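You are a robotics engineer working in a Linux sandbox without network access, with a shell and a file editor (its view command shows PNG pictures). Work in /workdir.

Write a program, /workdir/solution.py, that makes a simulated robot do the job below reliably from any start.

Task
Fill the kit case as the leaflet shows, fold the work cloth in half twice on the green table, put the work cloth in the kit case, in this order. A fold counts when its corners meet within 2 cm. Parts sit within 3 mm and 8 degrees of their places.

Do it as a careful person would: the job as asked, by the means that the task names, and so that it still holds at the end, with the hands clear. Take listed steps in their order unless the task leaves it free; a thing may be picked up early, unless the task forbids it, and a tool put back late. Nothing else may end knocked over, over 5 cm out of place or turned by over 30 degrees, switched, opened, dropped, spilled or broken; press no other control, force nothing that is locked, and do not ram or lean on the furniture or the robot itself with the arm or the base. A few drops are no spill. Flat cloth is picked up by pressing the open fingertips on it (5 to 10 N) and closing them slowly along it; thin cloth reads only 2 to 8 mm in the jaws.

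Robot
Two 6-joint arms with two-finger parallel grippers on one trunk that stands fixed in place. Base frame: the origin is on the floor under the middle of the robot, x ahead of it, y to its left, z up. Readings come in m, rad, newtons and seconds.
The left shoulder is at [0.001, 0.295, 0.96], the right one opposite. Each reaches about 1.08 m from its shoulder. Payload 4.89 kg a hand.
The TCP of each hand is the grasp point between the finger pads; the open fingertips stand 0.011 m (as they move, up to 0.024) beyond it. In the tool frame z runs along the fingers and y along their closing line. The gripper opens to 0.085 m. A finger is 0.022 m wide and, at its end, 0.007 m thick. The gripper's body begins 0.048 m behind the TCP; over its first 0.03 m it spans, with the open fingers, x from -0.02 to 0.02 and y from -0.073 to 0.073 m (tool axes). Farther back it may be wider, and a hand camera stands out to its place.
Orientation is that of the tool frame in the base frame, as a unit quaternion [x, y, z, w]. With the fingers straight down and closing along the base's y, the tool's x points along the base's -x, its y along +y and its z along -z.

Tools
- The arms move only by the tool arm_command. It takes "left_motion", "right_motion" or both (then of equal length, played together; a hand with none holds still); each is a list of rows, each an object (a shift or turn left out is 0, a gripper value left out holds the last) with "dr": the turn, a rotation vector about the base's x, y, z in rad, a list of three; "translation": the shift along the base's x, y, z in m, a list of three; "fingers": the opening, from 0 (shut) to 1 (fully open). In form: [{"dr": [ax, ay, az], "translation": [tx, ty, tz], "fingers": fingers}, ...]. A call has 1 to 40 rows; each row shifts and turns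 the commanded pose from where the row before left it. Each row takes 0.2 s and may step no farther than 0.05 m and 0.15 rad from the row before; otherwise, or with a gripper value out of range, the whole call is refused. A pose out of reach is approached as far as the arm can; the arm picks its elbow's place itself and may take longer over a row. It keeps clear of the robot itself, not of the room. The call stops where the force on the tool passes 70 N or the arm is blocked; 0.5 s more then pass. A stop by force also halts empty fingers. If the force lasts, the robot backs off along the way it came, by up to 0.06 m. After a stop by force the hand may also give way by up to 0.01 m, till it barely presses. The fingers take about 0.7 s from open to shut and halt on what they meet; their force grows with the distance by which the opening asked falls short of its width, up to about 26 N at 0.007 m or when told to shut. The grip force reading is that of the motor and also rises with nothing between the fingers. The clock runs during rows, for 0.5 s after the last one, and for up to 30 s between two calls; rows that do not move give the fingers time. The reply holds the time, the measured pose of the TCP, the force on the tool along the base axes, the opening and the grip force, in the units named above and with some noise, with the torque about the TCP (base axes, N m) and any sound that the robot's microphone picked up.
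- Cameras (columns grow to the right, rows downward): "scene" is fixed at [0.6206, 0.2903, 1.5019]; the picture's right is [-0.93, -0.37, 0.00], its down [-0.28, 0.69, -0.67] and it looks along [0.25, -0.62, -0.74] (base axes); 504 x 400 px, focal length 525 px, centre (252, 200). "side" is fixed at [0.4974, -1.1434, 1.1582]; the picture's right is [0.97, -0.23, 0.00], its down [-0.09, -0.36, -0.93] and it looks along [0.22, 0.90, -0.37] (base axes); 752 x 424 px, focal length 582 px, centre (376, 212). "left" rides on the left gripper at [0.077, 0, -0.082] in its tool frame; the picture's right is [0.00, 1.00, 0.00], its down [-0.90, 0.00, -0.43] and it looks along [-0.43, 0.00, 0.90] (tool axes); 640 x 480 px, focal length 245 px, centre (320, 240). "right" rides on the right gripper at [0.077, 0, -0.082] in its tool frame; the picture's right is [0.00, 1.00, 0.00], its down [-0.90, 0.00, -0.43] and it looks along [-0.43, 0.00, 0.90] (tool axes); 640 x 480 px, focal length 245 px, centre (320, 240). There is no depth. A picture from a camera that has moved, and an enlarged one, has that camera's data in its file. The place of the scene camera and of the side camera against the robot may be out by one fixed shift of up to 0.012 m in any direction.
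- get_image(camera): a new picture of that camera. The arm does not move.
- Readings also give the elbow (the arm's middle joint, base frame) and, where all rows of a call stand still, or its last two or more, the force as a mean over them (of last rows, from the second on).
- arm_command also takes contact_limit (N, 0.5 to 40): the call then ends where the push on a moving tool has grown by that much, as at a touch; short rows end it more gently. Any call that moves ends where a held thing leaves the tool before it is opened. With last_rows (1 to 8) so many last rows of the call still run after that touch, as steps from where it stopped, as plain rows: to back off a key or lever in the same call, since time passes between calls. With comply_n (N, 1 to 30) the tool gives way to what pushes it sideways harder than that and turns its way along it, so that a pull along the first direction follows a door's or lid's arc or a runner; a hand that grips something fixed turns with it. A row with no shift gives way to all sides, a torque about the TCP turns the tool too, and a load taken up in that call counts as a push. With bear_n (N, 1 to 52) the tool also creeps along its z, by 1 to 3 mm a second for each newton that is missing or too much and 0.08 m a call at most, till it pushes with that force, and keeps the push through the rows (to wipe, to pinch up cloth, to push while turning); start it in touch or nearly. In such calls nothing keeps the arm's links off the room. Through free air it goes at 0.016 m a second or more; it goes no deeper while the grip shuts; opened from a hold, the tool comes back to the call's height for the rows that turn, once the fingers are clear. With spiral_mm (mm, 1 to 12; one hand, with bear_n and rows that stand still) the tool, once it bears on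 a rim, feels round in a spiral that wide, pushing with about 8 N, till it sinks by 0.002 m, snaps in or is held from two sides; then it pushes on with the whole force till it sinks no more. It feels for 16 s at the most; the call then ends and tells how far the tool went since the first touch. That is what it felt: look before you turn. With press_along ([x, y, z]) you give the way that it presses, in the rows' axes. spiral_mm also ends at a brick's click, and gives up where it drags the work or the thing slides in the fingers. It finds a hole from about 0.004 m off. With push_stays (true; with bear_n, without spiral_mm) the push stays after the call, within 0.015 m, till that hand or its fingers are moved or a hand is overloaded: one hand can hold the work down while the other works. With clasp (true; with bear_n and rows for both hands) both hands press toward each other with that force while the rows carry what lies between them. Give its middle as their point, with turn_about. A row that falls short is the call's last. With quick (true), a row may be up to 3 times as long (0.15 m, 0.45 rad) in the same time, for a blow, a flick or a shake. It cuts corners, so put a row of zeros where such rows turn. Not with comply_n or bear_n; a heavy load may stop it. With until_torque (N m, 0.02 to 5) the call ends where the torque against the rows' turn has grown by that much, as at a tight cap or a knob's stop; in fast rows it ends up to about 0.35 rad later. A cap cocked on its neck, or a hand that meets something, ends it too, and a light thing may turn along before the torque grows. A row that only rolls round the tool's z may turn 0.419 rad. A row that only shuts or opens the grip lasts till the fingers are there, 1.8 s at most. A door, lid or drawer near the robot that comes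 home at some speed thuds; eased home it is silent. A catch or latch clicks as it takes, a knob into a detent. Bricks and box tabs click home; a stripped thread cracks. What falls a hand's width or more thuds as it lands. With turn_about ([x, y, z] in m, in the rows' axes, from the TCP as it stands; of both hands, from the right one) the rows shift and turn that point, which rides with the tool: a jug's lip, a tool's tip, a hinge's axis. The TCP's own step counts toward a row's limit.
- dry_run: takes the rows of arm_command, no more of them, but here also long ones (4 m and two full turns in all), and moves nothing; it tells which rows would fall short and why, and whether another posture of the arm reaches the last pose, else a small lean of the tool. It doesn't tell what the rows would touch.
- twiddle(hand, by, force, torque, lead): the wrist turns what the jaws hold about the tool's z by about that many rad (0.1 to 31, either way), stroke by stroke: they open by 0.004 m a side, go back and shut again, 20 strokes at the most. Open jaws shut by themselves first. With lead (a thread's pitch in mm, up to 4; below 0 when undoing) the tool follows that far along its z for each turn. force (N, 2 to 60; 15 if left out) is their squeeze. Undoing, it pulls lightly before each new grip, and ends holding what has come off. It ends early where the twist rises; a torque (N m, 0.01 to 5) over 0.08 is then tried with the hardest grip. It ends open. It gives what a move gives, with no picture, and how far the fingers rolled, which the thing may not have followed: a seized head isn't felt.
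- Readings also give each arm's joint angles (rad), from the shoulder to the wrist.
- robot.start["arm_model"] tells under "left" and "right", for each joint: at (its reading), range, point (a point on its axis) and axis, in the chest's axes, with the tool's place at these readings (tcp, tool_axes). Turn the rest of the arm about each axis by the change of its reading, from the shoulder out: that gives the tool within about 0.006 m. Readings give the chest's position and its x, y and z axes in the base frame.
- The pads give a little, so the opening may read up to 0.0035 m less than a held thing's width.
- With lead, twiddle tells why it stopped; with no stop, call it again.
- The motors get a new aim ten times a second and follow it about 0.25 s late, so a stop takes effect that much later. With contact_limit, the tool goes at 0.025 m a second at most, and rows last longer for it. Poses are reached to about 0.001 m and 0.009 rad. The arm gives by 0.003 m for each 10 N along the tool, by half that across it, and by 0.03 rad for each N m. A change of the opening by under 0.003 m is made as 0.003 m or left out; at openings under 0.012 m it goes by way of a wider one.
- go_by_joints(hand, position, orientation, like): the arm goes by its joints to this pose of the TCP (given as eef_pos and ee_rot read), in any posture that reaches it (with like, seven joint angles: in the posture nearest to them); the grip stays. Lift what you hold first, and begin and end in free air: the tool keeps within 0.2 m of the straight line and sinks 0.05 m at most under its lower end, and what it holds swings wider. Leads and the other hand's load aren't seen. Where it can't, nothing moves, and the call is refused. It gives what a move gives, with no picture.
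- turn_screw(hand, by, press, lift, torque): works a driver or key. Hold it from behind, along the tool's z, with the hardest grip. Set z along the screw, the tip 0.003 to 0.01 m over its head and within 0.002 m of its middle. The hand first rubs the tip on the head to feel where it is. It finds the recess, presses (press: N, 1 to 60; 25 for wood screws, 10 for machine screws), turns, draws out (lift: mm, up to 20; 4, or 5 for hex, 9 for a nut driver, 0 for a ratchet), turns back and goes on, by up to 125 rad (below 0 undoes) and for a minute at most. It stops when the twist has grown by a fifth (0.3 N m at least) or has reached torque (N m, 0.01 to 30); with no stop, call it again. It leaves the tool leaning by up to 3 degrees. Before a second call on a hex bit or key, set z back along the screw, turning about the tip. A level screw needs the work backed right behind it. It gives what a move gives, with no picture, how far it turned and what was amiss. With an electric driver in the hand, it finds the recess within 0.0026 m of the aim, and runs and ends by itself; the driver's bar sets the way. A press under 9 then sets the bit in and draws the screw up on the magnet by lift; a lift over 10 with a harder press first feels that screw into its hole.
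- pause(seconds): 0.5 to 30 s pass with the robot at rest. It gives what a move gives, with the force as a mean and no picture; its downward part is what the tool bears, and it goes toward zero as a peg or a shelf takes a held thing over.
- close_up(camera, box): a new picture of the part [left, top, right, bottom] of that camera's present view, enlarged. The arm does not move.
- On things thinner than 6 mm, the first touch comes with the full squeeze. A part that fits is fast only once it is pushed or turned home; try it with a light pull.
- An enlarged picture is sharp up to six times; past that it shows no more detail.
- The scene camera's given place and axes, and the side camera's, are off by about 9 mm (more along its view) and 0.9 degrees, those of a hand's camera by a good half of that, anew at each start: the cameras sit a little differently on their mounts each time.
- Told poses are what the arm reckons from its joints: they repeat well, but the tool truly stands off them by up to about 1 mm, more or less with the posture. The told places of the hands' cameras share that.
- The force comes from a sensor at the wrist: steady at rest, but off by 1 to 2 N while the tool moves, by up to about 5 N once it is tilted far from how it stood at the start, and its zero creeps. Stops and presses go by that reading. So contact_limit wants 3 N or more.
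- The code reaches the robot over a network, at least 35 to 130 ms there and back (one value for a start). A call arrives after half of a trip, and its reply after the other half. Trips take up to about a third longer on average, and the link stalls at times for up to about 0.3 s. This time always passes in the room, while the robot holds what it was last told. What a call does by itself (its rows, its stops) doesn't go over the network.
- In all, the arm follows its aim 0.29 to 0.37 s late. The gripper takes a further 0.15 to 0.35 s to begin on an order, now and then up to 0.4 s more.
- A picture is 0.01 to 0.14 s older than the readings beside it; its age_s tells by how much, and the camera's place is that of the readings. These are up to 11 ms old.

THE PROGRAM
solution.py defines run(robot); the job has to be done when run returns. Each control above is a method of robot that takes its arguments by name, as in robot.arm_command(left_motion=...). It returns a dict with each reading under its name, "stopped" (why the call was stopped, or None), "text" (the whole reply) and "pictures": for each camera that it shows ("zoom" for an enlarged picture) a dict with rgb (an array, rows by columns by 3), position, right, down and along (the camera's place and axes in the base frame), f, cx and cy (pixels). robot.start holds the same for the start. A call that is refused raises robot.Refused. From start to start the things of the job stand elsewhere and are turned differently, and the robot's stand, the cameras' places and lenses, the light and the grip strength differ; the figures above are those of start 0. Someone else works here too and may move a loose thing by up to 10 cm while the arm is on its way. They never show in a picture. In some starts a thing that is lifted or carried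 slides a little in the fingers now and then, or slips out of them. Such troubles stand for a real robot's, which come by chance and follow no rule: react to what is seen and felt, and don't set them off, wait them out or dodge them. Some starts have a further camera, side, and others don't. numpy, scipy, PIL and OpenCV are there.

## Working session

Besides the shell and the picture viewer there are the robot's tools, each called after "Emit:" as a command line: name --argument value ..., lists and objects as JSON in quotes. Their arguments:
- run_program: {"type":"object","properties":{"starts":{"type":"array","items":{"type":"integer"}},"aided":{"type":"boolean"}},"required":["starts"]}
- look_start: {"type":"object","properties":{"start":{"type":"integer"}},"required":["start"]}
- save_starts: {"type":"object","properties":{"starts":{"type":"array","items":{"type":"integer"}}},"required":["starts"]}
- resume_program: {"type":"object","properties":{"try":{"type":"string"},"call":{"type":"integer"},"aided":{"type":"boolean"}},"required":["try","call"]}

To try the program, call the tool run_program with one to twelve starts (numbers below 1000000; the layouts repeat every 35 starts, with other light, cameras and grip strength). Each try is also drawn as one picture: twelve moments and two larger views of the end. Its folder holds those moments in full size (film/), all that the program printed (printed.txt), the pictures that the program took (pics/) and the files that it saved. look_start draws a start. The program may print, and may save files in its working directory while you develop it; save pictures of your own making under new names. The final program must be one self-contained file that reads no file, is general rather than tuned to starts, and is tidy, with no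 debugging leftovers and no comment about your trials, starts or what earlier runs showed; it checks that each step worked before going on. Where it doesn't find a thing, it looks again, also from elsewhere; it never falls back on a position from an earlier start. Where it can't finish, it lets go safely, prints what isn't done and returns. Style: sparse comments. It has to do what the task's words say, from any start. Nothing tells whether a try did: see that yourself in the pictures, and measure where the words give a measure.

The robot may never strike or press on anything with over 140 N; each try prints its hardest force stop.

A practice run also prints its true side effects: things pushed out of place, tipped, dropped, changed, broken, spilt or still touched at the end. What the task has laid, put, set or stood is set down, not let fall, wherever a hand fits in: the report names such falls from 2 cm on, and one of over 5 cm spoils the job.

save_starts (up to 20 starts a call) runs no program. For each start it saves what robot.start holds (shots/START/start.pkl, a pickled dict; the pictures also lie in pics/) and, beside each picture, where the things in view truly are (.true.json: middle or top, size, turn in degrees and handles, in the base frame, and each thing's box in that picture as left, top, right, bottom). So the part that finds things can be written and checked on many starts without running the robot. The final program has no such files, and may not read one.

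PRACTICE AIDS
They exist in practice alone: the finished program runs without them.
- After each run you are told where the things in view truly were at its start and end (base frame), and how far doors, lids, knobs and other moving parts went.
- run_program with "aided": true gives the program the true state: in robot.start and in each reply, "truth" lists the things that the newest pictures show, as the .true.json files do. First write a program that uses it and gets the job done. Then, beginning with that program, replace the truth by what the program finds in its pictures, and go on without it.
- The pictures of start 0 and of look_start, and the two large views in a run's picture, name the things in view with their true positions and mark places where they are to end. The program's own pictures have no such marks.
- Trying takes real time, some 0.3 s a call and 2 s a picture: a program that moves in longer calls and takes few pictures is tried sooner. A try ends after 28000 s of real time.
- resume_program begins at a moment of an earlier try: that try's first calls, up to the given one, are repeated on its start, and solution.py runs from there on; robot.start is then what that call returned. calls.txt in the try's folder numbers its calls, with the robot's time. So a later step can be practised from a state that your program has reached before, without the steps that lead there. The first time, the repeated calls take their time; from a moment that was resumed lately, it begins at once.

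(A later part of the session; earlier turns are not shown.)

```bash
cd /workdir && cat src/e_kit.py
```

```text
def finger_gap(p, width, obstacles):
    """Least distance from the fingers, opened to this width, to the points."""
    d = attitude(p).inv().apply(obstacles - p[:3]) + UP * tip_rise(width)
    thickness = 0.007 + np.clip(-d[:, 2] - 0.03, 0, 0.02)
    across = np.maximum(width / 2 - np.abs(d[:, 1]), np.abs(d[:, 1]) - width / 2 - thickness)
    out = np.c_[np.abs(d[:, 0]) - 0.011, across, d[:, 2]]
    return np.min(np.linalg.norm(np.maximum(out, 0), axis=1) + np.minimum(out.max(axis=1), 0))


class Filler:
    """Moves the parts from the tray to their pockets."""

    CARRY = 0.822
    SIDES = (0, 80, -60)

    def __init__(self, cell):
        self.cell = cell
        self.tray = self.held = self.end = None

    def run(self):
        self.find_all()
        for _ in range(3):
            for part in self.cell.parts:
                self.fill(part)
            self.inspect([part for part in self.cell.parts if part.seated], self.SIDES)
            if all(part.seated for part in self.cell.parts):
                return
        raise Trouble("the kit case could not be filled")

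    def fill(self, part):
        try:
            for _ in range(5):
                if part.seated:
                    break
                if part.grip is not None and np.linalg.norm(self.cell.case.local(part.pos) - part.pocket) < 0.018:
                    self.press_home(part)
                elif self.pick(part):
                    self.place(part)
        except Trouble as trouble:
            print(f"Leaving the {part.name} for later: {trouble}.")
            if self.held:
                self.put_back(part)

    def scan(self, parts, places):
        """Looks down on one place after another until these parts are clearly seen."""
        cell, scores = self.cell, dict.fromkeys(parts, 0.2)
        for place in places:
            xy = np.minimum(place - [0.03, 0], [0.8, 0.1])
            cell.travel(pose(xy, 1.0, 0, 0, cell.reaching(xy, [1.0], 0) or 0), jaws=JAW)
            view = cell.look(level(place, RIM), 0.27)
            for part in parts:
                score, pos, rot = find_standing(view, part, place, 0.17)
                if score > scores[part]:
                    scores[part], part.pos, part.rot = score, pos, rot
            if min(scores.values()) > 0.28:
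                break
        missing = [part.name for part in parts if scores[part] <= 0.2]
        if missing:
            raise Trouble(f"the {' and the '.join(missing)} could not be found")

    def find_all(self):
        cell = self.cell
        self.tray = cell.case.world((-0.02, 0.2)) + np.array([(0, 0), (-0.03, 0.08), (0, -0.1), (0.04, 0.02)])
        self.scan(cell.parts, self.tray)
        block = next(part for part in cell.parts if not part.round)
        for part in cell.parts:
            if part.round:
                part.rot = about_z(wrap(yaw_of(block.rot), np.pi / 2))

    def obstacles(self, part):
        case = self.cell.case
        edges = [rectangle(half, 40)[0] + middle for half, middle in
                 ((Case.FOAM_HALF, Case.FOAM_MIDDLE), (Case.HALF, 0), (Case.BAY_HALF, Case.BAY))]
        points = [level(case.world(np.vstack(edges)), z) for z in (RIM, RIM - 0.005)]
        for other in self.cell.parts:
            if other is not part:
                rim = (circle(other.half[0], 24) if other.round else rectangle(other.half))[0]
                points += [other.pos + other.rot.apply(level(rim, z)) for z in np.linspace(0, other.height, 7)]
        return np.vstack(points)

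    def plan_grip(self, part):
        """The grip with most room for the fingers both at the part and at its pocket."""
        cell, obstacles, width = self.cell, self.obstacles(part), 2 * part.half[0]
        pocket, spin = cell.case.world(part.pocket), cell.case.yaw - yaw_of(part.rot)
        depth = min(0.026, part.height - 0.013) - tip_rise(width)
        if part.round:
            grips = [(yaw, yaw + wrap(spin)) for yaw in cell.case.yaw - wrap(spin) + np.arange(-90, 121, 15) * DEG]
        else:
            start = wrap(yaw_of(part.rot) + np.pi / 2, np.pi)
            grips = [(yaw, cell.case.yaw + end) for yaw in (start, start + np.pi) for end in (-np.pi / 2, np.pi / 2)
                     if yaw < 2.3]
        best = None
        for yaw, end in grips:
            tilts = [cell.reaching(xy, (z + depth, self.CARRY + depth), angle)
                     for xy, z, angle in ((part.pos, part.pos[2], yaw), (pocket, FLOOR, end))]
            if None in tilts:
                continue
            grip = pose(part.pos, part.pos[2] + depth, yaw, 0, max(tilts))
            room = min(finger_gap(grip, width + 0.014, obstacles) - 0.002,
                       finger_gap(pose(pocket, FLOOR + depth, end, 0, max(tilts)), width + 0.005, obstacles))
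            worth = min(room, 0.005) - 0.004 * max(tilts) - 0.0005 * abs(yaw - 0.8) - 0.0002 * abs(end + 0.5 - yaw)
            if best is None or worth > best[0]:
                best = (worth, grip, end)
        if best is None:
            raise Trouble(f"the {part.name} is out of reach")
        return best[1], best[2] - cell.case.yaw

    def spot(self, part, span):
        """Looks for the part from where the hand is; says whether it was seen."""
        view = self.cell.look(part.middle(), span + 0.04)
        score, pos, rot = find_standing(view, part, part.pos, span)
        if score > 0.25:
            part.pos, part.rot = pos, rot
        return score > 0.25

    def confirm(self, part):
        """Checks that the part is between the open fingers, and measures it once more."""
        view = self.cell.look(part.middle(), 0.055)
        part.pos, part.rot, share = fit_part(view, part, part.pos, part.rot, SLIDE[:2] if part.round else SLIDE)
        return share > 0.4

    def search(self, part):
        self.scan([part], [part.pos[:2], *self.tray, self.cell.case.xy])

    def pick(self, part):
        cell, width = self.cell, 2 * part.half[0]
        for _ in range(5):
            grip, self.end = self.plan_grip(part)
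            cell.travel(at_height(grip, 0.82), 0.835, jaws=width + 0.014)
            if not self.spot(part, 0.03):
                self.search(part)
            elif np.linalg.norm(part.pos[:2] - grip[:2]) < 0.008:
                break
        else:
            return False
        grip[:2] = part.pos[:2]
        if not part.round:
            grip[3] += wrap(yaw_of(part.rot) + np.pi / 2 - grip[3], np.pi)
        cell.move(at_height(grip, part.pos[2] + part.height + 0.012))
        touched = cell.move(grip, step=0.01, contact_limit=6)
        if touched or not self.confirm(part):
            cell.move(at_height(grip, 0.83))
            return False
        part.grip = grip
        return self.shut_on(part)

    def shut_on(self, part):
        cell, width = self.cell, 2 * part.half[0]
        cell.grip([width + 0.003, width - 0.008, width - 0.008])
        if abs(cell.width() - width + 0.001) > 0.004:
            cell.grip([max(width, cell.width()) + 0.014])
            cell.move(at_height(cell.at(), 0.83))
            return False
        tcp, rot = cell.frame()
        self.held = rot.inv().apply(part.pos - tcp) * [1, 0, 1], rot.inv() * part.rot
        return True

    def carried(self):
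        tcp, rot = self.cell.frame()
        return tcp + rot.apply(self.held[0]), rot * self.held[1]

    def aim(self, part, z):
        """The hand's pose that holds the part upright with its foot at z over its pocket."""
        case, axis = self.cell.case, self.held[1].apply(UP)
        p = pose(case.world(part.pocket), z, case.yaw + self.end, 0, np.arctan2(-axis[0], -axis[2]))
        if not part.round:
            p[3] += wrap(case.yaw - yaw_of(attitude(p) * self.held[1]), np.pi)
        p[:3] += attitude(p).apply(UP * TIP - self.held[0])
        return p

    def holding(self, part):
        return self.cell.width() > 2 * part.half[0] - 0.004

    def measure_held(self, view, part):
        """Fits the part between the fingers, where it may have slid."""
        tcp, hand = self.cell.frame()
        pos, rot = self.carried()
        sideways = hand.apply([0, 1, 0])
        pos += UP * slide_of(view, part, pos, rot, sideways)
        part.pos, part.rot, share = fit_part(view, part, pos, rot, np.array([[*sideways, 0, 0, 0]]), (0.001, 0.0006))
        self.held = hand.inv().apply(part.pos - tcp), hand.inv() * part.rot
        return share

    def line_up(self, part):
        """Brings the part just over its pocket; says whether both are seen to be there."""
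        cell = self.cell
        for _ in range(4):
            over = self.aim(part, self.CARRY)
            cell.travel(over, over[2], step=0.03)
            if not self.holding(part):
                return False
            view = cell.look(level(cell.case.world((-0.05, 0)), FOAM), 0.3)
            part.pos, part.rot = self.carried()
            if not cell.check_case(view):
                cell.relocate_case()
                over = self.aim(part, self.CARRY)
                cell.travel(over, over[2], step=0.03)
            if np.linalg.norm((self.aim(part, self.CARRY) - over)[:2]) < 0.01:
                break
        cell.move(self.aim(part, FOAM + 0.022), step=0.02)
        view = cell.look(level(cell.case.world(part.pocket), FOAM), 0.12)
        if not self.holding(part):
            return False
        self.measure_held(view, part)
        return cell.case.refine(view, cell.parts, (0.003, 0.0015, 0.0008)) > 0.6

    def insert(self, part, spiral):
        cell, goal = self.cell, self.aim(part, FOAM + 0.004)
        cell.move(goal, step=0.01)
        cell.rest()
        cell.move(goal)
        cell.move(raised(goal, -0.028), step=0.004, contact_limit=5)
        for height, search in ((FLOOR + 0.004, {}), (FOAM - 0.006, {"spiral_mm": spiral})):
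            if self.carried()[0][2] > height:
                self.bear(**search)
        return self.carried()[0][2] < FOAM - 0.006

    def bear(self, **search):
        self.cell.play({"right": [{"translation": [0, 0, 0]}] * 4}, bear_n=6, press_along=[0, 0, -1], **search)

    def let_go(self, part):
        cell = self.cell
        part.pos, part.rot = self.carried()
        self.held = None
        cell.grip([2 * part.half[0] + 0.005])
        cell.move(at_height(cell.at(), 0.86), step=0.02)

    def put_back(self, part):
        self.cell.travel(raised(part.grip, 0.025), part.grip[2] + self.CARRY - TRAY, step=0.03)
        self.cell.move(raised(part.grip, -0.012), step=0.004, contact_limit=4)
        self.let_go(part)

    def sits(self, view, part):
        pos, rot = level(self.cell.case.world(part.pocket), FLOOR), about_z(self.cell.case.yaw)
        found, rot, share = fit_part(view, part, pos, rot, SLIDE[:2] if part.round else SLIDE)
        return np.linalg.norm(found - pos) < 0.003 and share > 0.3 and mark_share(view, part, found, rot) > 0.2

    def inspect(self, parts, sides):
        """Looks from these sides (None: from where the hand is) until each part has been seen in its pocket."""
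        cell = self.cell
        for side in sides:
            if not parts:
                break
            if side is not None:
                cell.travel(pose(cell.case.world(Case.FOAM_MIDDLE), 0.87, cell.case.yaw + side * DEG), jaws=JAW)
            view = cell.look(level(cell.case.world((-0.05, 0)), FOAM), 0.25)
            if cell.check_case(view):
                parts = [part for part in parts if not self.sits(view, part)]
            elif side is not None:
                cell.relocate_case()
        for part in parts:
            part.seated = False

    def place(self, part):
        for spiral in (3, 4, 6):
            lined_up = self.line_up(part)
            if not self.holding(part):
                self.held = None
                return self.search(part)
            if lined_up and self.insert(part, spiral):
                self.let_go(part)
                part.seated = part.pos[2] < FLOOR + 0.004
                return self.inspect([part] * int(part.seated), (None, *self.SIDES))
        return self.put_back(part)

    def press_home(self, part):
        """Presses on a part that lies at its pocket; if it stays cocked, it goes back to the tray to right itself."""
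        cell = self.cell
        cell.relocate_case()
        top = pose(cell.case.world(part.pocket), FLOOR + part.height, cell.case.yaw)
        cell.travel(raised(top, 0.03), jaws=0)
        if not cell.move(raised(top, -0.007), step=0.004, contact_limit=5):
            return self.search(part)
        self.bear()
        part.pos, part.rot = level(top[:2], cell.at()[2] - part.height), about_z(cell.case.yaw)
        part.seated = abs(part.pos[2] - FLOOR) < 0.002
        self.inspect([part] * int(part.seated), self.SIDES)
        if not part.seated:
            grip = self.plan_grip(part)[0]
            cell.move(raised(cell.at(), 0.03))
            cell.travel(raised(grip, 0.035), jaws=2 * part.half[0] + 0.024)
            cell.move(grip, step=0.01, contact_limit=6)
            if self.shut_on(part):
                self.put_back(part)
```

```bash
cd /workdir && cat src/a_core.py src/d_cell.py src/y_run.py; cat src/x_slip.py
```

```text
"""Fill the bracelet kit case, fold the work cloth twice and lay it in the case."""
from contextlib import suppress
from itertools import product

import cv2
import numpy as np
from scipy import ndimage
from scipy.optimize import least_squares
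from scipy.spatial import cKDTree
from scipy.spatial.transform import Rotation

DEG = np.pi / 180
DOWN = Rotation.from_quat([0, 1, 0, 0])
UP = np.array([0.0, 0.0, 1.0])
TIP = 0.024
JAW = 0.085
CAMERA = np.array([0.077, 0.0, -0.082])
TABLE, TRAY, FLOOR, FOAM, RIM = 0.740, 0.744, 0.746, 0.760, 0.770
SLIDE = np.eye(6)[[0, 1, 5]]
TABLE_COLOUR = np.array([173, 195, 178])
TABLE_GREEN = np.array([-0.117, -0.089, 0.05, 0.045])
TRAY_COLOUR = np.array([0.0, 0.0, 0.05, 0.05])
FOAM_COLOUR = np.array([-0.03, 0.07, 0.08, 0.08])
WOOD_COLOUR = np.array([0.2, -0.37, 0.15, 0.07])
WAX_GLARE = np.array([0.05, -0.52, 0.13, 0.05])
CLOTH_COLOUR = np.array([0.52, -0.43, 0.18, 0.085])


class Trouble(Exception):
    """A step did not work."""


def unit(v):
    return np.asarray(v, float) / np.linalg.norm(v)


def wrap(angle, period=2 * np.pi):
    return (angle + period / 2) % period - period / 2


def turn(angle):
    c, s = np.cos(angle), np.sin(angle)
    return np.array([[c, -s], [s, c]])


def heading(angle):
    return np.array([np.cos(angle), np.sin(angle)])


def about_z(angle):
    return Rotation.from_rotvec(UP * angle)


def yaw_of(rot):
    ahead = rot.apply([1, 0, 0])
    return np.arctan2(ahead[1], ahead[0])


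def tip_rise(width):
    """How far the fingertips draw back from their shut place at this opening."""
    return 0.013 * (width / JAW) ** 2


def pose(xy, z, yaw=0.0, roll=0.0, tilt=0.0):
    """Place of the shut fingertips; tilt is about the closing line, roll is across it."""
    return np.array([xy[0], xy[1], z, yaw, roll, tilt], float)


def attitude(p):
    return Rotation.from_euler("ZXY", [p[3], p[4], -p[5]]) * DOWN


def raised(p, dz):
    return p + [0, 0, dz, 0, 0, 0]


def at_height(p, z):
    return raised(p, z - p[2])


def stretch(hand, p):
    """Distance that upper arm and forearm have to span for this pose."""
    side = 1 if hand == "left" else -1
    z = attitude(p).apply(UP)
    d = p[:3] - 0.266 * z - [0.06, 0.42 * side, 0.96]
    azimuth = np.arctan2(d[1], d[0]) + side * np.arcsin(0.134 / np.hypot(d[0], d[1]))
    normal = np.array([-np.sin(azimuth), np.cos(azimuth), 0])
    d = d - 0.1 * unit(np.cross(z, normal))
    return np.linalg.norm(d - normal * (d @ normal))


class Arms:
    """Moves both arms through poses and keeps the newest readings."""

    def __init__(self, robot):
        self.robot = robot
        self.state = robot.start

    def frame(self, hand="right"):
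        return np.array(self.state[hand + "_eef_pos"]), Rotation.from_quat(self.state[hand + "_ee_rot"])

    def at(self, hand="right"):
        tcp, rot = self.frame(hand)
        yaw, roll, pitch = (rot * DOWN.inv()).as_euler("ZXY")
        return np.array([*(tcp + rot.apply(UP * TIP)), yaw, roll, -pitch])

    def width(self, hand="right"):
        return self.state[hand + "_width"]

    def force(self, hand="right"):
        return np.array(self.state[hand + "_contact_force"])

    def play(self, rows, **options):
        """Sends rows for one or both hands; returns why the motion was stopped, if it was."""
        for i in range(0, len(next(iter(rows.values()))), 40):
            motion = {hand + "_motion": r[i:i + 40] for hand, r in rows.items()}
            try:
                self.state = self.robot.arm_command(**motion, **options)
            except self.robot.Refused as refusal:
                raise Trouble(f"a move was refused ({refusal})") from refusal
            if self.state["stopped"]:
                return self.state["stopped"]
        return None

    def plan(self, paths, step=0.04, swing=0.12):
        now = {hand: self.at(hand) for hand in paths}
        rows = {hand: [] for hand in paths}
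        for goals in zip(*paths.values()):
            spans = [goal - now[hand] for hand, goal in zip(paths, goals)]
            count = int(np.ceil(max(max(np.linalg.norm(s[:3]) / step, np.abs(s[3:]).sum() / swing) for s in spans)))
            count = max(count, 1)
            for hand, goal in zip(paths, goals):
                way = np.linspace(now[hand], goal, count + 1)
                rots = [attitude(p) for p in way]
                tcps = [p[:3] - r.apply(UP * TIP) for p, r in zip(way, rots)]
                rows[hand] += [{"translation": (tcps[i + 1] - tcps[i]).tolist(),
                                "dr": (rots[i + 1] * rots[i].inv()).as_rotvec().tolist()} for i in range(count)]
                now[hand] = goal
        return rows

    def move(self, right=None, left=None, step=0.04, swing=0.12, jaws=None, slack=0.012, **options):
        """Goes through the poses; unless a stop ends the move, the hands have to arrive."""
        paths = {hand: np.atleast_2d(p) for hand, p in (("right", right), ("left", left)) if p is not None}
        rows = self.plan(paths, step, swing)
        if jaws is not None:
            for r in rows.values():
                r[0]["fingers"] = min(1.0, jaws / JAW)
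        stop = self.play(rows, **options)
        if stop:
            return stop
        for hand, path in paths.items():
            if self.miss(hand, path[-1]) > slack:
                self.play(self.plan({hand: path[-1:]}, step, swing), **options)
            if self.miss(hand, path[-1]) > slack:
                raise Trouble(f"the {hand} arm did not reach {np.round(path[-1][:3], 3)}")
        return None

    def miss(self, hand, goal):
        error = self.at(hand) - goal
        return max(np.linalg.norm(error[:3]), 0.15 * np.abs(error[3:]).max())

    def rest(self, rows=2):
        return self.play({"right": [{"translation": [0, 0, 0]}] * rows})

    def grip(self, widths, hands=("right",), **options):
        rows = [{"fingers": float(np.clip(w / JAW, 0, 1))} for w in widths]
        return self.play({hand: rows for hand in hands}, **options)

    def give_up(self):
        """Sets down whatever the hands hold and lifts them clear."""
        for hand in ("right", "left"):
            if self.state[hand + "_finger_force"] > 5:
                self.play(self.plan({hand: [at_height(self.at(hand), TABLE)]}, 0.01), contact_limit=4)
            self.grip([self.width(hand) + 0.015], [hand])
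            self.play(self.plan({hand: [at_height(self.at(hand), max(0.95, self.at(hand)[2]))]}))


def finger_solids(width):
    """Pads, links and body of the gripper as convex solids in the tool's frame."""
    gap, tip = width / 2 + 0.001, TIP - tip_rise(width)
    pad = [(0.011, gap, gap + 0.007, tip), (0.011, gap, gap + 0.007, tip - 0.038)]
    link = [(0.011, gap + 0.006, gap + 0.014, tip - 0.01), (0.016, gap + 0.006, gap + 0.022, tip - 0.037)]
    knuckle = [link[1], (0.021, 0.012, 0.06 + gap / 3, -0.05)]
    body = [(0.024, 0, 0.075, -0.046), (0.038, 0, 0.075, -0.07)]
    return [np.array([(sx * x, sy * y, z) for x, *ys, z in solid for y in ys for sx in (-1, 1)])
            for solid in (pad, link, knuckle, body) for sy in (-1, 1)]


class Cell(Arms):
    """The robot with its right hand camera and what it knows of the table."""

    PARK = pose((0.45, 0.3), 1.05)

    def __init__(self, robot):
        super().__init__(robot)
        self.mount, self.gain = np.zeros(6), 1.0
        self.parts, self.case = kit(), None

    def look(self, point=None, half=0.1):
        """A picture from the resting hand, enlarged to half metres either side of the point."""
        self.rest()
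        tcp, rot = self.frame()
        box = None if point is None else self.box(point, half)
        picture = self.shoot(box)
        for _ in range(3):
            if burnt(picture) > 0.15:
                picture = min(picture, self.shoot(box), key=burnt)
        view = View(picture, self.mount, self.gain)
        view.hidden = view.cover([tcp + rot.apply(solid) for solid in finger_solids(self.width())], 0.0005)
        return view

    def box(self, point, half):
        tcp, rot = self.frame()
        lens = self.robot.start["pictures"]["right"]
        axes = np.array([lens["right"], lens["down"], lens["along"]])
        axes = (rot * Rotation.from_quat(self.robot.start["right_ee_rot"]).inv()).apply(axes)
        d = axes @ (point - tcp - rot.apply(CAMERA)) - self.mount[:3]
        size, scale = np.array(lens["rgb"].shape[1::-1]) / 2, lens["f"] / max(d[2], 0.05)
        reach = size * np.clip(half * scale / size[0], 1 / 6, 1)
        middle = np.clip(size + scale * d[:2], reach, 2 * size - reach)
        return [int(v) for v in np.r_[middle - reach, middle + reach]]

    def shoot(self, box):
        if box:
            return self.robot.close_up(camera="right", box=box)["pictures"]["zoom"]
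        return self.robot.get_image(camera="right")["pictures"]["right"]

    def travel(self, goal, height=0.87, **options):
        """Goes up, across at a safe height, and down to the goal."""
        now = self.at()
        height = max(height, min(now[2], goal[2]))
        way = [at_height(p, max(height, p[2])) for p in (now, goal)]
        way = way[int(now[2] > height - 0.002):] + [goal] * int(goal[2] < height - 0.002)
        return self.move(way, **options)

    def reaching(self, xy, heights, yaw, limit=0.795):
        """The smallest tilt with which the right hand gets to these heights above xy, or None."""
        for tilt in np.arange(0, 31, 3) * DEG:
            if all(stretch("right", pose(xy, z, yaw, 0, tilt)) < limit for z in heights):
                return tilt
        return None

    def survey(self):
        """Finds the case from high up, and calibrates the camera on its pockets."""
        self.move(left=self.PARK, right=pose((0.70, -0.27), 1.05), jaws=JAW)
        for spot in ((0.70, -0.27), (0.72, -0.05), (0.68, -0.45), (0.66, -0.2)):
            self.travel(pose(spot, 1.05))
            self.gain = 1.0
            self.gain = balance(self.look())
            self.case = find_case(self.look(), (0.8, spot[1]), 0.3)
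            if self.case and self.calibrate():
                return
        raise Trouble("the kit case was not found")

    def calibrate(self):
        foam, views = self.case.world(Case.FOAM_MIDDLE), []
        for yaw, z, tilt in ((-70, 0.80, 0), (-20, 0.95, 20), (120, 0.88, -15), (110, 0.80, 0), (40, 0.80, 10)):
            self.move(pose(foam, z, yaw * DEG, 0, tilt * DEG))
            views.append(self.look(level(foam, FOAM), 0.14))
        fitted = fit_mount(views, self.case, self.parts)
        if fitted:
            self.mount, self.case = fitted
        return bool(fitted)

    def check_case(self, view):
        """Finds the case anew in a view that shows most of it."""
        found = find_case(view, self.case.xy, 0.14)
        if not found:
            return False
        guesses = [found] + [Case(self.case.xy, self.case.yaw)] * int(np.linalg.norm(found.xy - self.case.xy) < 0.015)
        share, case = max(((guess.refine(view, self.parts), guess) for guess in guesses), key=lambda t: t[0])
        if share < 0.55:
            return False
        self.case = case
        for part in self.parts:
            if part.seated:
                part.pos, part.rot = level(case.world(part.pocket), FLOOR), about_z(case.yaw)
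        return True

    def relocate_case(self):
        for z, aside in ((0.95, 0.0), (1.02, 0.06), (1.02, -0.08), (0.9, 0.0)):
            self.travel(pose(self.case.world((-0.07, aside)), z))
            if self.check_case(self.look(level(self.case.world((-0.04, 0)), FOAM), 0.3)):
                return
        raise Trouble("the kit case was lost from sight")

    def overlook(self, xy, half, height=0.36):
        """Brings the camera to this height over the table, with xy amid the part of its view that the hand leaves."""
        for tilt in np.arange(0, 41, 4) * DEG:
            goal = pose(xy, TABLE + height, 0, 0, tilt)
            goal[:3] += attitude(goal).apply(UP * TIP - CAMERA) - [height * np.tan(tilt + 10 * DEG), 0, 0]
            if stretch("right", goal) < 0.79:
                break
        self.travel(goal)
        return self.look(level(xy, TABLE), half)


def run(robot):
    cell = Cell(robot)
    folder = Folder(cell)
    try:
        cell.survey()
        Filler(cell).run()
        folder.run()
        print("The kit case is filled, and the folded cloth lies in it.")
    except Exception as trouble:
        undone = [f"seat the {part.name}" for part in cell.parts if not part.seated]
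        undone += ["fold the cloth", "fold it again"][folder.folds:] + ["lay the cloth in the case"]
        print(f"Stopped: {trouble}. Not done: {', '.join(undone)}.")
        with suppress(Trouble):
            cell.give_up()
def run(robot):
    global SPY
    SPY = Spy(robot); cell = Cell(SPY); f = SPY.filler = Filler(cell); SPY.cell = cell
    seed = int(robot.start['right_eef_pos'][0] * 1e4); rng = np.random.default_rng(seed)
    todo = {}
    def after_pick(s, r, p):
        if r and todo.get(p.name, ('',))[0] == 'slide':
            d = todo.pop(p.name)[1]; w = 2 * p.half[0]; print('INJECT slide', d)
            cell.grip([w + 0.004]); cell.move(raised(cell.at(), d), step=0.005); cell.grip([w + 0.003, w - 0.008, w - 0.008])
    hook(Filler, 'pick', after_pick)
    old = Filler.line_up
    def line_up(s, p):
        r = old(s, p)
        if r and todo.get(p.name, ('',))[0] == 'drop':
            _, off, dz = todo.pop(p.name); print('INJECT drop', mm(off), dz)
            cell.move(cell.at() + [*off, dz, 0, 0, 0]); cell.grip([2 * p.half[0] + 0.006] * 2)
            cell.move(at_height(cell.at(), 0.87)); cell.grip([0.005] * 3); SPY.get_image(camera='right')
            print('   landed', *err(p, level(cell.case.world(p.pocket), FLOOR), Rotation.identity()))
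            return False
        return r
    Filler.line_up = line_up
    try:
        cell.survey(); f.find_all()
        for k in (4, 5):
            p = cell.parts[k]
            todo[p.name] = ('slide', rng.uniform(0.006, 0.011)) if rng.random() < 0.1 else ('drop', rng.choice([0.0015, 0.003, 0.005]) * heading(rng.uniform(0, 6.28)), rng.choice([-0.008, 0.0, 0.03]))
            f.fill(p); f.fill(p); SPY.get_image(camera='right')
            builtins.print(p.name, p.seated, *err(p, level(cell.case.world(p.pocket), FLOOR), Rotation.identity()), end='; ')
    except Trouble as e:
        print('TROUBLE', e); builtins.print('TROUBLE', e)
    finally:
        pickle.dump(dict(log=SPY.log, mount=cell.mount, gain=cell.gain), open('log.pkl', 'wb'))
```

```bash
cd /workdir && cat src/b_view.py src/c_things.py
```

```text
def chroma(rgb):
    logs = np.log(rgb + np.float32(4))
    return logs[..., [0, 2]] - logs[..., [1]]


def likeness(rgb, colour):
    """1 at the colour (two log ratios, then the leeway in saturation and in hue), falling to 0."""
    off = (chroma(rgb) - np.float32(colour[:2])) @ np.float32(turn(np.arctan2(colour[1], colour[0])) / colour[2:])
    return np.exp(-np.sum(off ** 2, axis=-1) ** 2 / 8)


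def burnt(picture):
    """The share of overexposed pixels."""
    return np.mean(picture["rgb"].max(axis=2) > 252)


def level(xy, z):
    xy = np.asarray(xy, float)
    return np.concatenate([xy, np.broadcast_to(z, xy.shape[:-1])[..., None]], axis=-1)


class View:
    """A hand-camera picture with its geometry; mount is the camera's error on its bracket."""

    def __init__(self, picture, mount, gain=1.0):
        self.rgb = np.minimum(picture["rgb"] * np.float32(gain), np.float32(255 * np.min(gain)))
        self.f = picture["f"]
        self.centre = np.array([picture["cx"], picture["cy"]]) - 0.5
        self.told_eye = np.array(picture["position"], float)
        self.told_axes = Rotation.from_matrix([picture["right"], picture["down"], picture["along"]])
        self.hidden = np.zeros(self.rgb.shape[:2], np.uint8)
        self.remount(mount)

    def remount(self, mount):
        self.eye = self.told_eye + self.told_axes.inv().apply(mount[:3])
        self.axes = (Rotation.from_rotvec(mount[3:6]) * self.told_axes).as_matrix()

    def project(self, points):
        d = (np.asarray(points) - self.eye) @ self.axes.T
        return self.centre + self.f * d[..., :2] / np.maximum(d[..., 2:], 1e-3)

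    def locate(self, pixels, z):
        flat = (np.asarray(pixels, float) - self.centre) / self.f
        rays = flat @ self.axes[:2] + self.axes[2]
        return self.eye + rays * ((z - self.eye[2]) / np.minimum(rays[..., 2:], -1e-3))

    def scale(self, point):
        """Pixels to the metre at that point."""
        return self.f / max((point - self.eye) @ self.axes[2], 0.02)

    def cover(self, solids, margin=0.001):
        """Mask of the pixels that these convex solids take up."""
        mask = np.zeros(self.rgb.shape[:2], np.uint8)
        for solid in solids:
            hull = cv2.convexHull(np.clip(self.project(solid), -1e4, 1e4).astype(np.int32))
            cv2.fillConvexPoly(mask, hull, 1)
            cv2.polylines(mask, [hull], True, 1, max(1, int(2 * margin * self.scale(solid.mean(axis=0)))))
        return mask

    def clear(self, pixels, mask=None):
        mask = self.hidden if mask is None else mask
        u, v = np.moveaxis(np.clip(pixels, 0, np.array(mask.shape[::-1]) - 1).astype(int), -1, 0)
        return self.inside(pixels) & (mask[v, u] == 0)

    def inside(self, pixels, margin=2):
        return np.all((pixels >= margin) & (pixels <= np.array(self.rgb.shape[1::-1]) - 1 - margin), axis=-1)

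    def sample(self, pixels, layer=None):
        layer = self.rgb if layer is None else layer
        grid = np.asarray(pixels, np.float32)
        return cv2.remap(layer, grid[..., 0], grid[..., 1], cv2.INTER_LINEAR, borderMode=cv2.BORDER_REPLICATE)

    def plan(self, corner, shape, cell, z, yaw=0.0):
        """The picture laid flat at height z; rows run along x, columns along y."""
        xy = np.moveaxis(np.indices(shape), 0, -1) * cell @ turn(yaw).T + corner
        pixels = self.project(level(xy, z))
        return self.sample(pixels), self.clear(pixels)

    def edges(self, layer, points, tangents, reach):
        """Finds the edge across a contour: a fall to its right in a plain layer, any step in a coloured one."""
        at = self.project(points)
        along = self.project(points + 1e-4 * tangents) - at
        normal = along[:, ::-1] * [-1, 1] / (np.linalg.norm(along, axis=1, keepdims=True) + 1e-12)
        steps = np.arange(-reach - 2, reach + 2.1, 0.5)
        profile = self.sample(at[:, None] + steps[:, None] * normal[:, None], layer)
        fall = -2 * ndimage.gaussian_filter1d(profile, 2, axis=1, order=1, mode="nearest")
        if fall.ndim == 3:
            fall = np.linalg.norm(fall, axis=2)
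        peaks = (fall >= np.roll(fall, 1, 1)) & (fall >= np.roll(fall, -1, 1))
        worth = np.sqrt(np.maximum(fall, 0)) * peaks / (1 + (steps / reach) ** 2)
        k, i = np.arange(len(at)), 4 + worth[:, 4:-4].argmax(axis=1)
        before, peak, after = fall[k, i - 1], fall[k, i], fall[k, i + 1]
        found = peaks[k, i] & self.inside(at, reach + 2) & self.clear(at)
        offset = steps[i] + 0.25 * (after - before) / np.maximum(2 * peak - before - after, 1e-6)
        return at + np.where(found, offset, 0)[:, None] * normal, normal, np.where(found, peak, 0)

    def silhouette(self, points, count=72):
        """Points spread round the outline of a convex solid, with their tangents."""
        pixels = self.project(points)
        ring = cv2.convexHull(pixels.astype(np.float32), returnPoints=False).ravel()
        following = np.roll(ring, -1)
        ends = np.r_[0, np.cumsum(np.linalg.norm(pixels[following] - pixels[ring], axis=1))]
        spot = np.interp((np.arange(count) + 0.5) / count * ends[-1], ends, np.arange(len(ends)))
        k = spot.astype(int)
        sides = points[following[k]] - points[ring[k]]
        return points[ring[k]] + (spot - k)[:, None] * sides, sides / np.linalg.norm(sides, axis=1, keepdims=True)


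def balance(view):
    """Gains that give the green table, the commonest colour in front of the robot, its own colour."""
    flat, seen = view.plan([0.63, -0.55], (60, 160), 0.005, TABLE)
    pixels = flat[seen & (flat[..., 1] > 70) & (flat.max(axis=2) < 250)]
    ratios = chroma(pixels)
    counts, a, b = np.histogram2d(*ratios.T, bins=60, range=[(-0.45, 0.15), (-0.4, 0.2)])
    i, j = np.unravel_index(ndimage.gaussian_filter(counts, 2).argmax(), counts.shape)
    return TABLE_COLOUR / np.median(pixels[np.linalg.norm(ratios - [a[i], b[j]], axis=1) < 0.04], axis=0)


def circle(radius, count=36):
    angles = np.linspace(0, 2 * np.pi, count, endpoint=False)
    out = heading(angles).T
    return radius * out, out @ turn(np.pi / 2).T


def rectangle(half, count=10):
    """Points along the four sides, anticlockwise and clear of the corners, with their tangents."""
    side = np.c_[np.ones(count), np.linspace(-0.85, 0.85, count)]
    turns = [turn(k * np.pi / 2).T for k in range(4)]
    return np.vstack([side @ t for t in turns]) * half, np.repeat([t[1] for t in turns], count, axis=0)


class Part:
    """A part of the kit: its shape, the coloured ring or disc near its top, its pocket and where it is."""

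    def __init__(self, name, size, bevel, colour, mark, pocket, taper=None):
        self.name, self.colour, self.mark = name, np.array(colour), np.array(mark) / 1000
        self.half, self.height = np.array(size[:2]) / 2000, size[2] / 1000
        self.round = size[0] == size[1]
        self.pocket, self.hole = np.array(pocket) / 1000, self.half + (0.0006 if self.round else 0.0012)
        rim = circle(1)[0] if self.round else np.array([[1, 1], [1, -1], [-1, 1], [-1, -1]])
        b, shoulder = bevel / 1000, self.height - (taper or bevel) / 1000
        self.solid = np.vstack([level(rim * (self.half - inset), z)
                                for inset, z in ((b, 0), (0, b), (0, shoulder), (b, self.height))])
        self.pos, self.rot = None, Rotation.identity()
        self.grip, self.seated = None, False

    def body(self):
        return self.pos + self.rot.apply(self.solid)

    def middle(self):
        return self.pos + self.rot.apply(UP * self.height / 2)

    def pocket_rim(self):
        points, tangents = circle(self.hole[0]) if self.round else rectangle(self.hole)
        return points + self.pocket, tangents

    def in_pocket(self, xy):
        d = np.abs(xy - self.pocket)
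        return self.hole[0] - np.hypot(*d.T) if self.round else (self.hole - d).min(axis=-1)


def kit():
    """The parts in the leaflet's order, with their pockets in the case's frame (mm)."""
    return [
        Part("mint spool", (28.8, 28.8, 44), 0.5, (-0.145, -0.005, 0.055, 0.04), (9, 13.4, 37.6), (-62, -26)),
        Part("rose spool", (28.8, 28.8, 44), 0.5, (0.36, 0.17, 0.14, 0.06), (9, 13.4, 37.6), (-62, 26)),
        Part("blue bead tube", (21.8, 21.8, 56), 0.6, (-0.52, 0.63, 0.28, 0.15), (0, 10.5, 56), (-62, -72)),
        Part("amber bead tube", (21.8, 21.8, 56), 0.6, (0.5, -1.0, 0.22, 0.1), (0, 10.5, 56), (-62, 72)),
        Part("wax block", (23.6, 39.6, 32), 1.5, (0.18, -0.82, 0.22, 0.06), (0, 11.5, 32), (-123, -67)),
        Part("clasp tin", (42, 42, 30), 1.3, (0.0, 0.02, 0.06, 0.05), (0, 20.7, 29.5), (-123, 68)),
        Part("glue stick", (15.6, 15.6, 62), 1.0, (1.08, -0.13, 0.28, 0.12), (0, 7, 62), (-123, -18), taper=16),
        Part("needle case", (15.8, 15.8, 52), 2.0, (0.52, -0.27, 0.13, 0.06), (0, 7.5, 51), (-123, 18)),
    ]


class Frame:
    """A place and a turn on the table."""

    def __init__(self, xy, yaw):
        self.xy, self.yaw = np.array(xy), yaw

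    def world(self, local):
        return np.asarray(local) @ turn(self.yaw).T + self.xy

    def local(self, xy):
        return (np.asarray(xy)[..., :2] - self.xy) @ turn(self.yaw)


class Case(Frame):
    """The kit case; its x runs from the foam to the cloth bay."""

    HALF = np.array([0.16, 0.10])
    FOAM_MIDDLE, FOAM_HALF = np.array([-0.0935, 0.0]), np.array([0.062, 0.0957])
    BAY, BAY_HALF = np.array([0.064, 0.0]), np.array([0.089, 0.095])

    def borders(self, view, parts, wood_only):
        """The visible borders of the wood in the case's frame, with the wood on their left."""
        inner, along = rectangle(self.FOAM_HALF, 16)
        outer = rectangle(self.HALF - 0.0007, 16)[0]
        within = np.sum((self.local(view.eye) - outer) * (along @ turn(np.pi / 2).T), axis=1) > 0
        points = [level(inner + self.FOAM_MIDDLE, np.where(along[:, 1] > 0.5, FOAM, RIM)),
                  level(outer, np.where(within, RIM, TABLE + 0.002))]
        tangents = [-along, along]
        for part in parts:
            rim, along = part.pocket_rim()
            for z, other in ((FOAM, FLOOR), (FLOOR, FOAM)) * (not part.seated):
                depth = part.in_pocket(self.local(view.locate(view.project(level(self.world(rim), z)), other)))
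                seen = (depth > 0) | (depth < -0.0022) & (z == FOAM and not wood_only)
                points.append(level(rim[seen], z))
                tangents.append(along[seen])
        return np.vstack(points), np.vstack(tangents)

    def measure(self, view, parts, reach):
        """The edges found near the borders, and how many there should be."""
        rough = reach > 0.0015
        points, tangents = self.borders(view, parts, rough)
        layer = (view.rgb[..., 0] - 0.7 * view.rgb[..., 2]) / 100 if rough else np.log(view.rgb + 20)
        pixels = max(2.0, reach * view.scale(level(self.world(self.FOAM_MIDDLE), FOAM)))
        found, normal, strength = view.edges(layer, level(self.world(points[:, :2]), points[:, 2]),
                                             level(tangents @ turn(self.yaw).T, 0), pixels)
        covered = view.cover([part.body() for part in parts if part.pos is not None], 0.0015)
        shown = view.clear(found, covered | view.hidden)
        good = shown & (strength > 0.02)
        return (points[good], found[good], normal[good]), shown.sum()

    def misfit(self, view, points, found, normal):
        wall = np.any(np.abs(points[:, :2] - self.FOAM_MIDDLE) > self.FOAM_HALF - 0.001, axis=1)
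        off = view.project(level(self.world(points[:, :2]), points[:, 2])) - found
        return np.sum(off * normal, axis=1) * np.where(wall, 0.4, 1)

    def refine(self, view, parts, reaches=(0.005, 0.002, 0.0012, 0.0008)):
        """Fits the case to one view; returns the share of its visible borders that agree."""
        scale = view.scale(level(self.world(self.FOAM_MIDDLE), FOAM))
        for reach in reaches:
            (edges, count), start = self.measure(view, parts, reach), np.array([*self.xy, self.yaw])
            if len(edges[0]) < 12:
                return 0
            fit = least_squares(lambda q: np.r_[Case(q[:2], q[2]).misfit(view, *edges), (q - start) * [100, 100, 30]],
                                start, loss="cauchy", f_scale=max(0.4, reach * scale / 5), x_scale=1e-3)
            self.xy, self.yaw = fit.x[:2], fit.x[2]
        return np.sum(np.abs(fit.fun[:-3]) < max(0.8, 0.0004 * scale)) / max(count, 40)


def find_case(view, near, span):
    """Matches the pattern of dark foam and wood over places and turns."""
    cell, size = 0.002, 181
    count = int(2 * span / cell) + size
    corner = np.asarray(near) - count // 2 * cell
    flat, seen = view.plan(corner, (count, count), cell, FOAM)
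    foam = likeness(flat, FOAM_COLOUR) * (flat[..., 1] < 110) * (flat[..., 1] > 35)
    around = likeness(flat, TABLE_GREEN) + likeness(flat, TRAY_COLOUR) * (flat[..., 1] > 150)
    layers = np.float32(np.dstack([foam - likeness(flat, WOOD_COLOUR), -around]) * seen[..., None])
    grid = (np.moveaxis(np.indices((size, size)), 0, -1) - size // 2) * cell
    best = (0.0, None)
    for yaw in np.arange(-45, 46, 2.5) * DEG:
        local = grid @ turn(yaw)
        inside = np.all(np.abs(local) < Case.HALF, axis=-1)
        pattern = inside * np.where(local[..., 0] > 0, -0.3, -1.0)
        pattern[np.all(np.abs(local - Case.FOAM_MIDDLE) < Case.FOAM_HALF, axis=-1)] = 1
        score = cv2.matchTemplate(layers, np.float32(np.dstack([pattern, inside])), cv2.TM_CCORR) / abs(pattern).sum()
        if score.max() > best[0]:
            peak = np.array(np.unravel_index(score.argmax(), score.shape))
            best = (score.max(), Case(corner + (peak + size // 2) * cell, yaw))
    return best[1] if best[0] > 0.2 else None


def pocket_floors(view, case, parts):
    """Pairs the patches of wood that show through the foam with the nearest pockets."""
    ratios = chroma(cv2.GaussianBlur(view.rgb, (0, 0), 1.5))
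    _, _, stats, pixels = cv2.connectedComponentsWithStats(np.uint8(ratios[..., 0] - ratios[..., 1] > 0.25))
    sizes = np.sqrt(stats[:, cv2.CC_STAT_AREA]) / view.scale(level(case.world(Case.FOAM_MIDDLE), FOAM))
    pixels = pixels[(sizes > 0.005) & (sizes < 0.05)]
    pockets = level([part.pocket for part in parts], (FOAM + FLOOR) / 2)
    gaps, nearest = cKDTree(pockets[:, :2]).query(case.local(view.locate(pixels, pockets[0, 2])))
    return pockets[nearest[gaps < 0.016]], pixels[gaps < 0.016]


def fit_mount(views, case, parts):
    """Finds the camera's error on its bracket from views of the empty pockets, and with it the case."""
    def placed(q):
        for view in views:
            view.remount(q[:6])
        return Case(q[6:8], q[8])

    def by_floors(q):
        case = placed(q)
        return np.concatenate([(view.project(level(case.world(points[:, :2]), points[:, 2])) - pixels).ravel()
                               for view, (points, pixels) in zip(views, floors)] + [100 * q[:6]])

    def by_edges(q):
        case = placed(q)
        return np.concatenate([case.misfit(view, *found) for view, found in zip(views, edges)] + [15 * q[:6]])

    q = np.r_[np.zeros(6), case.xy, case.yaw]
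    cases = [find_case(view, case.xy, 0.04) or case for view in views]
    for _ in range(3):
        floors = [pocket_floors(view, c, parts) for view, c in zip(views, cases)]
        q = least_squares(by_floors, q, loss="cauchy", f_scale=4, x_scale=1e-3).x
        cases = [placed(q)] * len(views)
    for reach in (0.002, 0.0012, 0.0008):
        case = placed(q)
        edges = [case.measure(view, parts, reach)[0] for view in views]
        q = least_squares(by_edges, q, loss="cauchy", f_scale=400 * reach, x_scale=1e-3).x
    case = placed(q)
    agreeing = [np.sum(np.abs(case.misfit(view, *found)) < 1) for view, found in zip(views, edges)]
    return (q[:6], case) if min(agreeing) > 150 else None


def contour(view, part, pos, rot):
    """The part's outline in this view, and the ring of a spool's thread, in the part's own frame."""
    points, tangents = view.silhouette(pos + rot.apply(part.solid))
    points, tangents = rot.inv().apply(points - pos), rot.inv().apply(tangents)
    if part.mark[0] > 0 and unit(view.eye - pos) @ rot.apply(UP) > 0.6:
        ring, along = circle(part.mark[1], 28)
        points, tangents = np.vstack([points, level(ring, part.mark[2])]), np.vstack([tangents, level(along, 0)])
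    return points, tangents


def fit_part(view, part, pos, rot, moves, reaches=(0.002, 0.001, 0.0006)):
    """Fits the outline by the given moves (shift, turn about the middle); returns the share that agrees too."""
    logs, scale, hub = np.log(view.rgb + 20), view.scale(pos), UP * part.height / 2

    def moved(q):
        new = Rotation.from_rotvec(q @ moves[:, 3:]) * rot
        return pos + q @ moves[:, :3] + rot.apply(hub) - new.apply(hub), new

    for reach in reaches:
        points, tangents = contour(view, part, pos, rot)
        found, normal, strength = view.edges(logs, pos + rot.apply(points), rot.apply(tangents), max(2, reach * scale))
        good = strength > 0.012

        def misfit(q):
            p, r = moved(q)
            return np.r_[np.sum((view.project(p + r.apply(points)) - found) * normal, axis=1)[good], q]

        fit = least_squares(misfit, np.zeros(len(moves)), loss="cauchy", f_scale=max(0.4, reach * scale / 4),
                            x_scale=1e-3)
        pos, rot = moved(fit.x)
    return pos, rot, np.sum(np.abs(fit.fun[:good.sum()]) < max(0.7, 0.0003 * scale)) / len(points)


def grain(rgb, blur):
    """Direction of the edges as (cos, sin) of the doubled angle, near unit length wherever there is one."""
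    logs = cv2.GaussianBlur(np.log(rgb + 20), (0, 0), blur)
    gx, gy = (cv2.Sobel(logs, cv2.CV_32F, *order) * blur / 8 for order in ((1, 0), (0, 1)))
    xx, yy, xy = (gx * gx).sum(axis=2), (gy * gy).sum(axis=2), (gx * gy).sum(axis=2)
    return np.dstack([xx - yy, 2 * xy]) / (xx + yy + 0.02 ** 2)[..., None]


def support(view, field, points, tangents):
    """How well the picture's edges run along each of several contours."""
    at = view.project(points)
    along = view.project(points + 1e-4 * tangents) - at
    double = 2 * np.arctan2(along[..., 1], along[..., 0])
    seen = view.sample(at, field)
    return -np.mean((seen[..., 0] * np.cos(double) + seen[..., 1] * np.sin(double)) * view.clear(at), axis=-1)


def slide_of(view, part, pos, rot, sideways):
    """How far up or down from pos the held part clearly shows."""
    field, slides, scores = grain(view.rgb, max(0.8, 0.0006 * view.scale(pos))), np.arange(-18, 6) * 0.001, []
    for slide in slides:
        points, tangents = contour(view, part, pos + UP * slide, rot)
        feet = pos + UP * slide + np.outer([-0.0005, 0, 0.0005], sideways)
        scores.append(support(view, field, feet[:, None] + rot.apply(points), rot.apply(tangents)).max())
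    unmoved = np.max(scores, where=np.abs(slides) < 0.0015, initial=0)
    return slides[np.argmax(scores)] if max(scores) > unmoved + 0.18 else 0.0


def mark_share(view, part, pos, rot):
    """How much the part's top looks as it should; the grey tin is known by the lettering on its lid."""
    radii = np.linspace(part.mark[0] + 0.001, part.mark[1] - 0.0015, 8)
    pixels = view.project(pos + level([circle(r, 32)[0] for r in radii], part.mark[2]) @ rot.as_matrix().T)
    rgb = view.sample(pixels)
    share = np.mean(likeness(rgb, part.colour) * view.inside(pixels) * (rgb.max(axis=-1) > 35))
    if part.colour[0] == 0:
        steps = np.abs(np.diff(rgb[..., 1]))
        share *= np.clip(steps[2:4].mean() / (0.9 * steps[5:].mean() + 0.5) - 1, 0, 1)
    return float(share)


def grounds(view, part, pos):
    """Heights of what the part may rest on, told by the colour beside its foot."""
    ring = circle(part.half.max() + 0.002)[0]
    ring = ring[ring @ unit((view.eye - pos)[:2]) > 0]
    rgb = view.sample(view.project(pos + level(ring, 0))[None])[0]
    shares = {TRAY: likeness(rgb, TRAY_COLOUR), TABLE: likeness(rgb, TABLE_GREEN),
              FLOOR: likeness(rgb, WOOD_COLOUR), TABLE + 0.002: likeness(rgb, CLOTH_COLOUR)}
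    return [max(shares, key=lambda z: shares[z].mean())] + [FOAM] * int(np.median(rgb[:, 1]) < 90)


def find_round(view, part, near, span):
    """Looks for a round part standing within span of near; returns score, place and turn."""
    cell, (inner, outer, height) = 0.001, part.mark
    count, corner = int(2 * span / cell) + 51, np.asarray(near[:2]) - span - 25 * cell
    flat, seen = view.plan(corner, (count, count), cell, TRAY + height)
    down, across = (np.indices((51, 51)) - 25) * cell
    radius, double = np.hypot(down, across), 2 * np.arctan2(down, across)
    disc, ring = (radius >= inner) & (radius < outer - 0.0005), np.abs(radius - outer) < 0.0008
    field = grain(flat, 0.9) * seen[..., None]
    edge = sum(cv2.filter2D(field[..., i], -1, ring * f(double) / ring.sum()) for i, f in enumerate((np.cos, np.sin)))
    score = cv2.filter2D(likeness(flat, part.colour) * seen, -1, disc / disc.sum()) * (0.1 + np.maximum(edge, 0))
    score = np.pad(score[25:-25, 25:-25], 25)
    peaks = np.argwhere((score == ndimage.maximum_filter(score, 15)) & (score > max(0.04, 0.4 * score.max())))
    best, rot = (0.0, None, None), about_z(yaw_of(part.rot))
    shifts = level(np.mgrid[-5:6, -5:6].reshape(2, -1).T * 0.001, 0)
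    for peak in sorted(peaks, key=lambda p: -score[tuple(p)])[:4]:
        pos = level(corner + peak * cell, TRAY)
        field = grain(view.rgb, max(0.8, 0.0006 * view.scale(pos)))
        points, tangents = contour(view, part, pos, rot)
        pos += shifts[support(view, field, pos + rot.apply(points) + shifts[:, None], rot.apply(tangents)).argmax()]
        for z in grounds(view, part, pos):
            foot = level(view.locate(view.project(pos + UP * part.height / 2), z + part.height / 2)[:2], z)
            foot, _, share = fit_part(view, part, foot, rot, SLIDE[:2])
            best = max(best, (share * mark_share(view, part, foot, rot), foot, rot), key=lambda t: t[0])
    return best


def find_block(view, part, near, span):
    """Fits the block's outline to each patch of its colour; returns score, place and turn."""
    yellow = cv2.GaussianBlur(np.maximum(likeness(view.rgb, part.colour), likeness(view.rgb, WAX_GLARE)), (0, 0), 1.5)
    patches, count = ndimage.label(yellow > 0.45)
    ways, best = circle(1, 24)[0], (0.0, None, None)

    def misfit(q, z, extent):
        return (view.project(level(q[:2], z) + about_z(q[2]).apply(part.solid)) @ ways.T).max(axis=0) - extent

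    for k in np.argsort(-np.bincount(patches.ravel())[1:])[:min(count, 3)]:
        pixels = np.argwhere(patches == k + 1)[:, ::-1]
        pos = view.locate(pixels.mean(axis=0), TRAY + part.height / 2) - UP * part.height / 2
        if np.abs(pos[:2] - near[:2]).max() > span + 0.01 or len(pixels) < (0.018 * view.scale(pos)) ** 2:
            continue
        extent = (pixels @ ways.T).max(axis=0)
        for z in grounds(view, part, pos):
            fits = [least_squares(misfit, [*pos[:2], yaw], loss="soft_l1", x_scale=[1, 1, 50], args=(z, extent))
                    for yaw in (0, 1, 2)]
            q = min(fits, key=lambda fit: fit.cost).x
            foot, rot, share = fit_part(view, part, level(q[:2], z), about_z(q[2]), SLIDE, (0.0012, 0.0006))
            filled = yellow[view.cover([foot + rot.apply(part.solid)], 0) > 0].mean()
            best = max(best, (share * filled, foot, rot), key=lambda t: t[0])
    return best


def find_standing(view, part, near, span):
    return (find_round if part.round else find_block)(view, part, near, span)


def table_edges(view, case):
    """The x of the table's near edge and the y of its right edge."""
    cell, corner = 0.002, np.array([0.4, case.xy[1] - 0.7])
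    flat, seen = view.plan(corner, (300, 400), cell, TABLE)
    top = cv2.GaussianBlur(likeness(flat, TABLE_GREEN) + likeness(flat, CLOTH_COLOUR), (0, 0), 1) > 0.5
    top = ndimage.binary_opening(top & seen, iterations=3)
    if top.sum() * cell ** 2 < 0.05:
        return None
    first = [np.percentile(top.argmax(axis=k)[top.any(axis=k)], 25) for k in (0, 1)]
    return corner + np.array(first) * cell + 0.002


class Cloth(Frame):
    """The cloth's outline seen from above; the next fold runs along its y, and the last one lies at +y."""

    CORNERS = np.array([[-1, -1], [1, -1], [1, 1], [-1, 1]])

    def __init__(self, points, sure, yaw):
        angle = cv2.minAreaRect(points.astype(np.float32))[2] * DEG
        ways = self.CORNERS @ turn(yaw + wrap(angle - yaw, np.pi / 2)).T
        corners = points[(points @ ways.T).argmax(axis=0)]
        along = self.CORNERS[:, 0] @ corners
        super().__init__(corners.mean(axis=0), np.arctan2(along[1], along[0]))
        self.outline, self.corners = self.local(points), self.local(corners)
        self.size = (self.CORNERS * self.corners).sum(axis=0) / 2
        self.sure, self.whole = sure, sure.all()

    def turned(self, angle):
        return Cloth(self.world(self.outline), self.sure, self.yaw + angle)

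    def halfway(self, y):
        """The point midway between the two edges, which are wavy, at this y."""
        x = self.outline[np.abs(self.outline[:, 1] - y) < 0.012, 0]
        return np.array([(x[x > 0].mean() + x[x < 0].mean()) / 2, y])

    def agreement(self, view, edges):
        """The share of the outline on the table that has cloth just within it and none just outside."""
        rings = self.world([self.outline[self.sure] * (1 + margin / self.size) for margin in (-0.024, 0.024, 0.024)])
        pixels = view.project(level(rings, TABLE + np.array([[0.004], [0.002], [0.018]])))
        rgb = view.sample(pixels)
        agreeing = (chroma(rgb[0])[:, 0] > 0.1) & (likeness(rgb[1:], CLOTH_COLOUR).min(axis=0) < 0.5)
        shown = np.all(view.clear(pixels) & np.all(rings > edges, axis=-1), axis=0)
        return np.sum(agreeing & shown) / max(shown.sum(), 1)

    def follow(self, seen):
        """Moves this outline onto what is seen of the cloth now; says whether the two agree."""
        tree, points = cKDTree(self.outline), seen.world(seen.outline[seen.sure][::4])
        starts = [[*self.xy, self.yaw], [*seen.world([(seen.size[0] - self.size[0]) / 2, 0]), seen.yaw]]
        fit = min((least_squares(lambda q: tree.query(Frame(q[:2], q[2]).local(points))[0], start, loss="soft_l1",
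                                 f_scale=0.002, x_scale=[1, 1, 8], diff_step=2e-4, max_nfev=40) for start in starts),
                  key=lambda f: f.cost)
        self.xy, self.yaw = fit.x[:2], fit.x[2]
        return np.percentile(fit.fun, 90) < 0.006


def find_cloth(view, near, span, yaw, edges, z):
    cell = 0.001
    count, corner = int(2 * span / cell), np.asarray(near) - span
    flat, seen = view.plan(corner, (count, count), cell, z)
    seen &= np.all(np.moveaxis(np.indices(seen.shape), 0, -1) * cell + corner > edges, axis=-1)
    samples = flat[(likeness(flat, CLOTH_COLOUR) > 0.3) & seen]
    if len(samples) * cell ** 2 < 0.002:
        return None
    colour = np.r_[np.median(chroma(samples), axis=0), CLOTH_COLOUR[2:]]
    orange = (cv2.GaussianBlur(likeness(flat, colour), (0, 0), 1) > 0.4) & seen
    orange = cv2.morphologyEx(orange.astype(np.uint8), cv2.MORPH_CLOSE, np.ones((5, 5)))
    rings = cv2.findContours(orange, cv2.RETR_EXTERNAL, cv2.CHAIN_APPROX_NONE)[0]
    ring = max(rings, key=cv2.contourArea, default=None)
    if ring is None or cv2.contourArea(ring) * cell ** 2 < 0.004:
        return None
    ring = ring[:, 0, ::-1]
    return Cloth(corner + ring * cell, ndimage.binary_erosion(seen, iterations=3)[tuple(ring.T)], yaw)
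```

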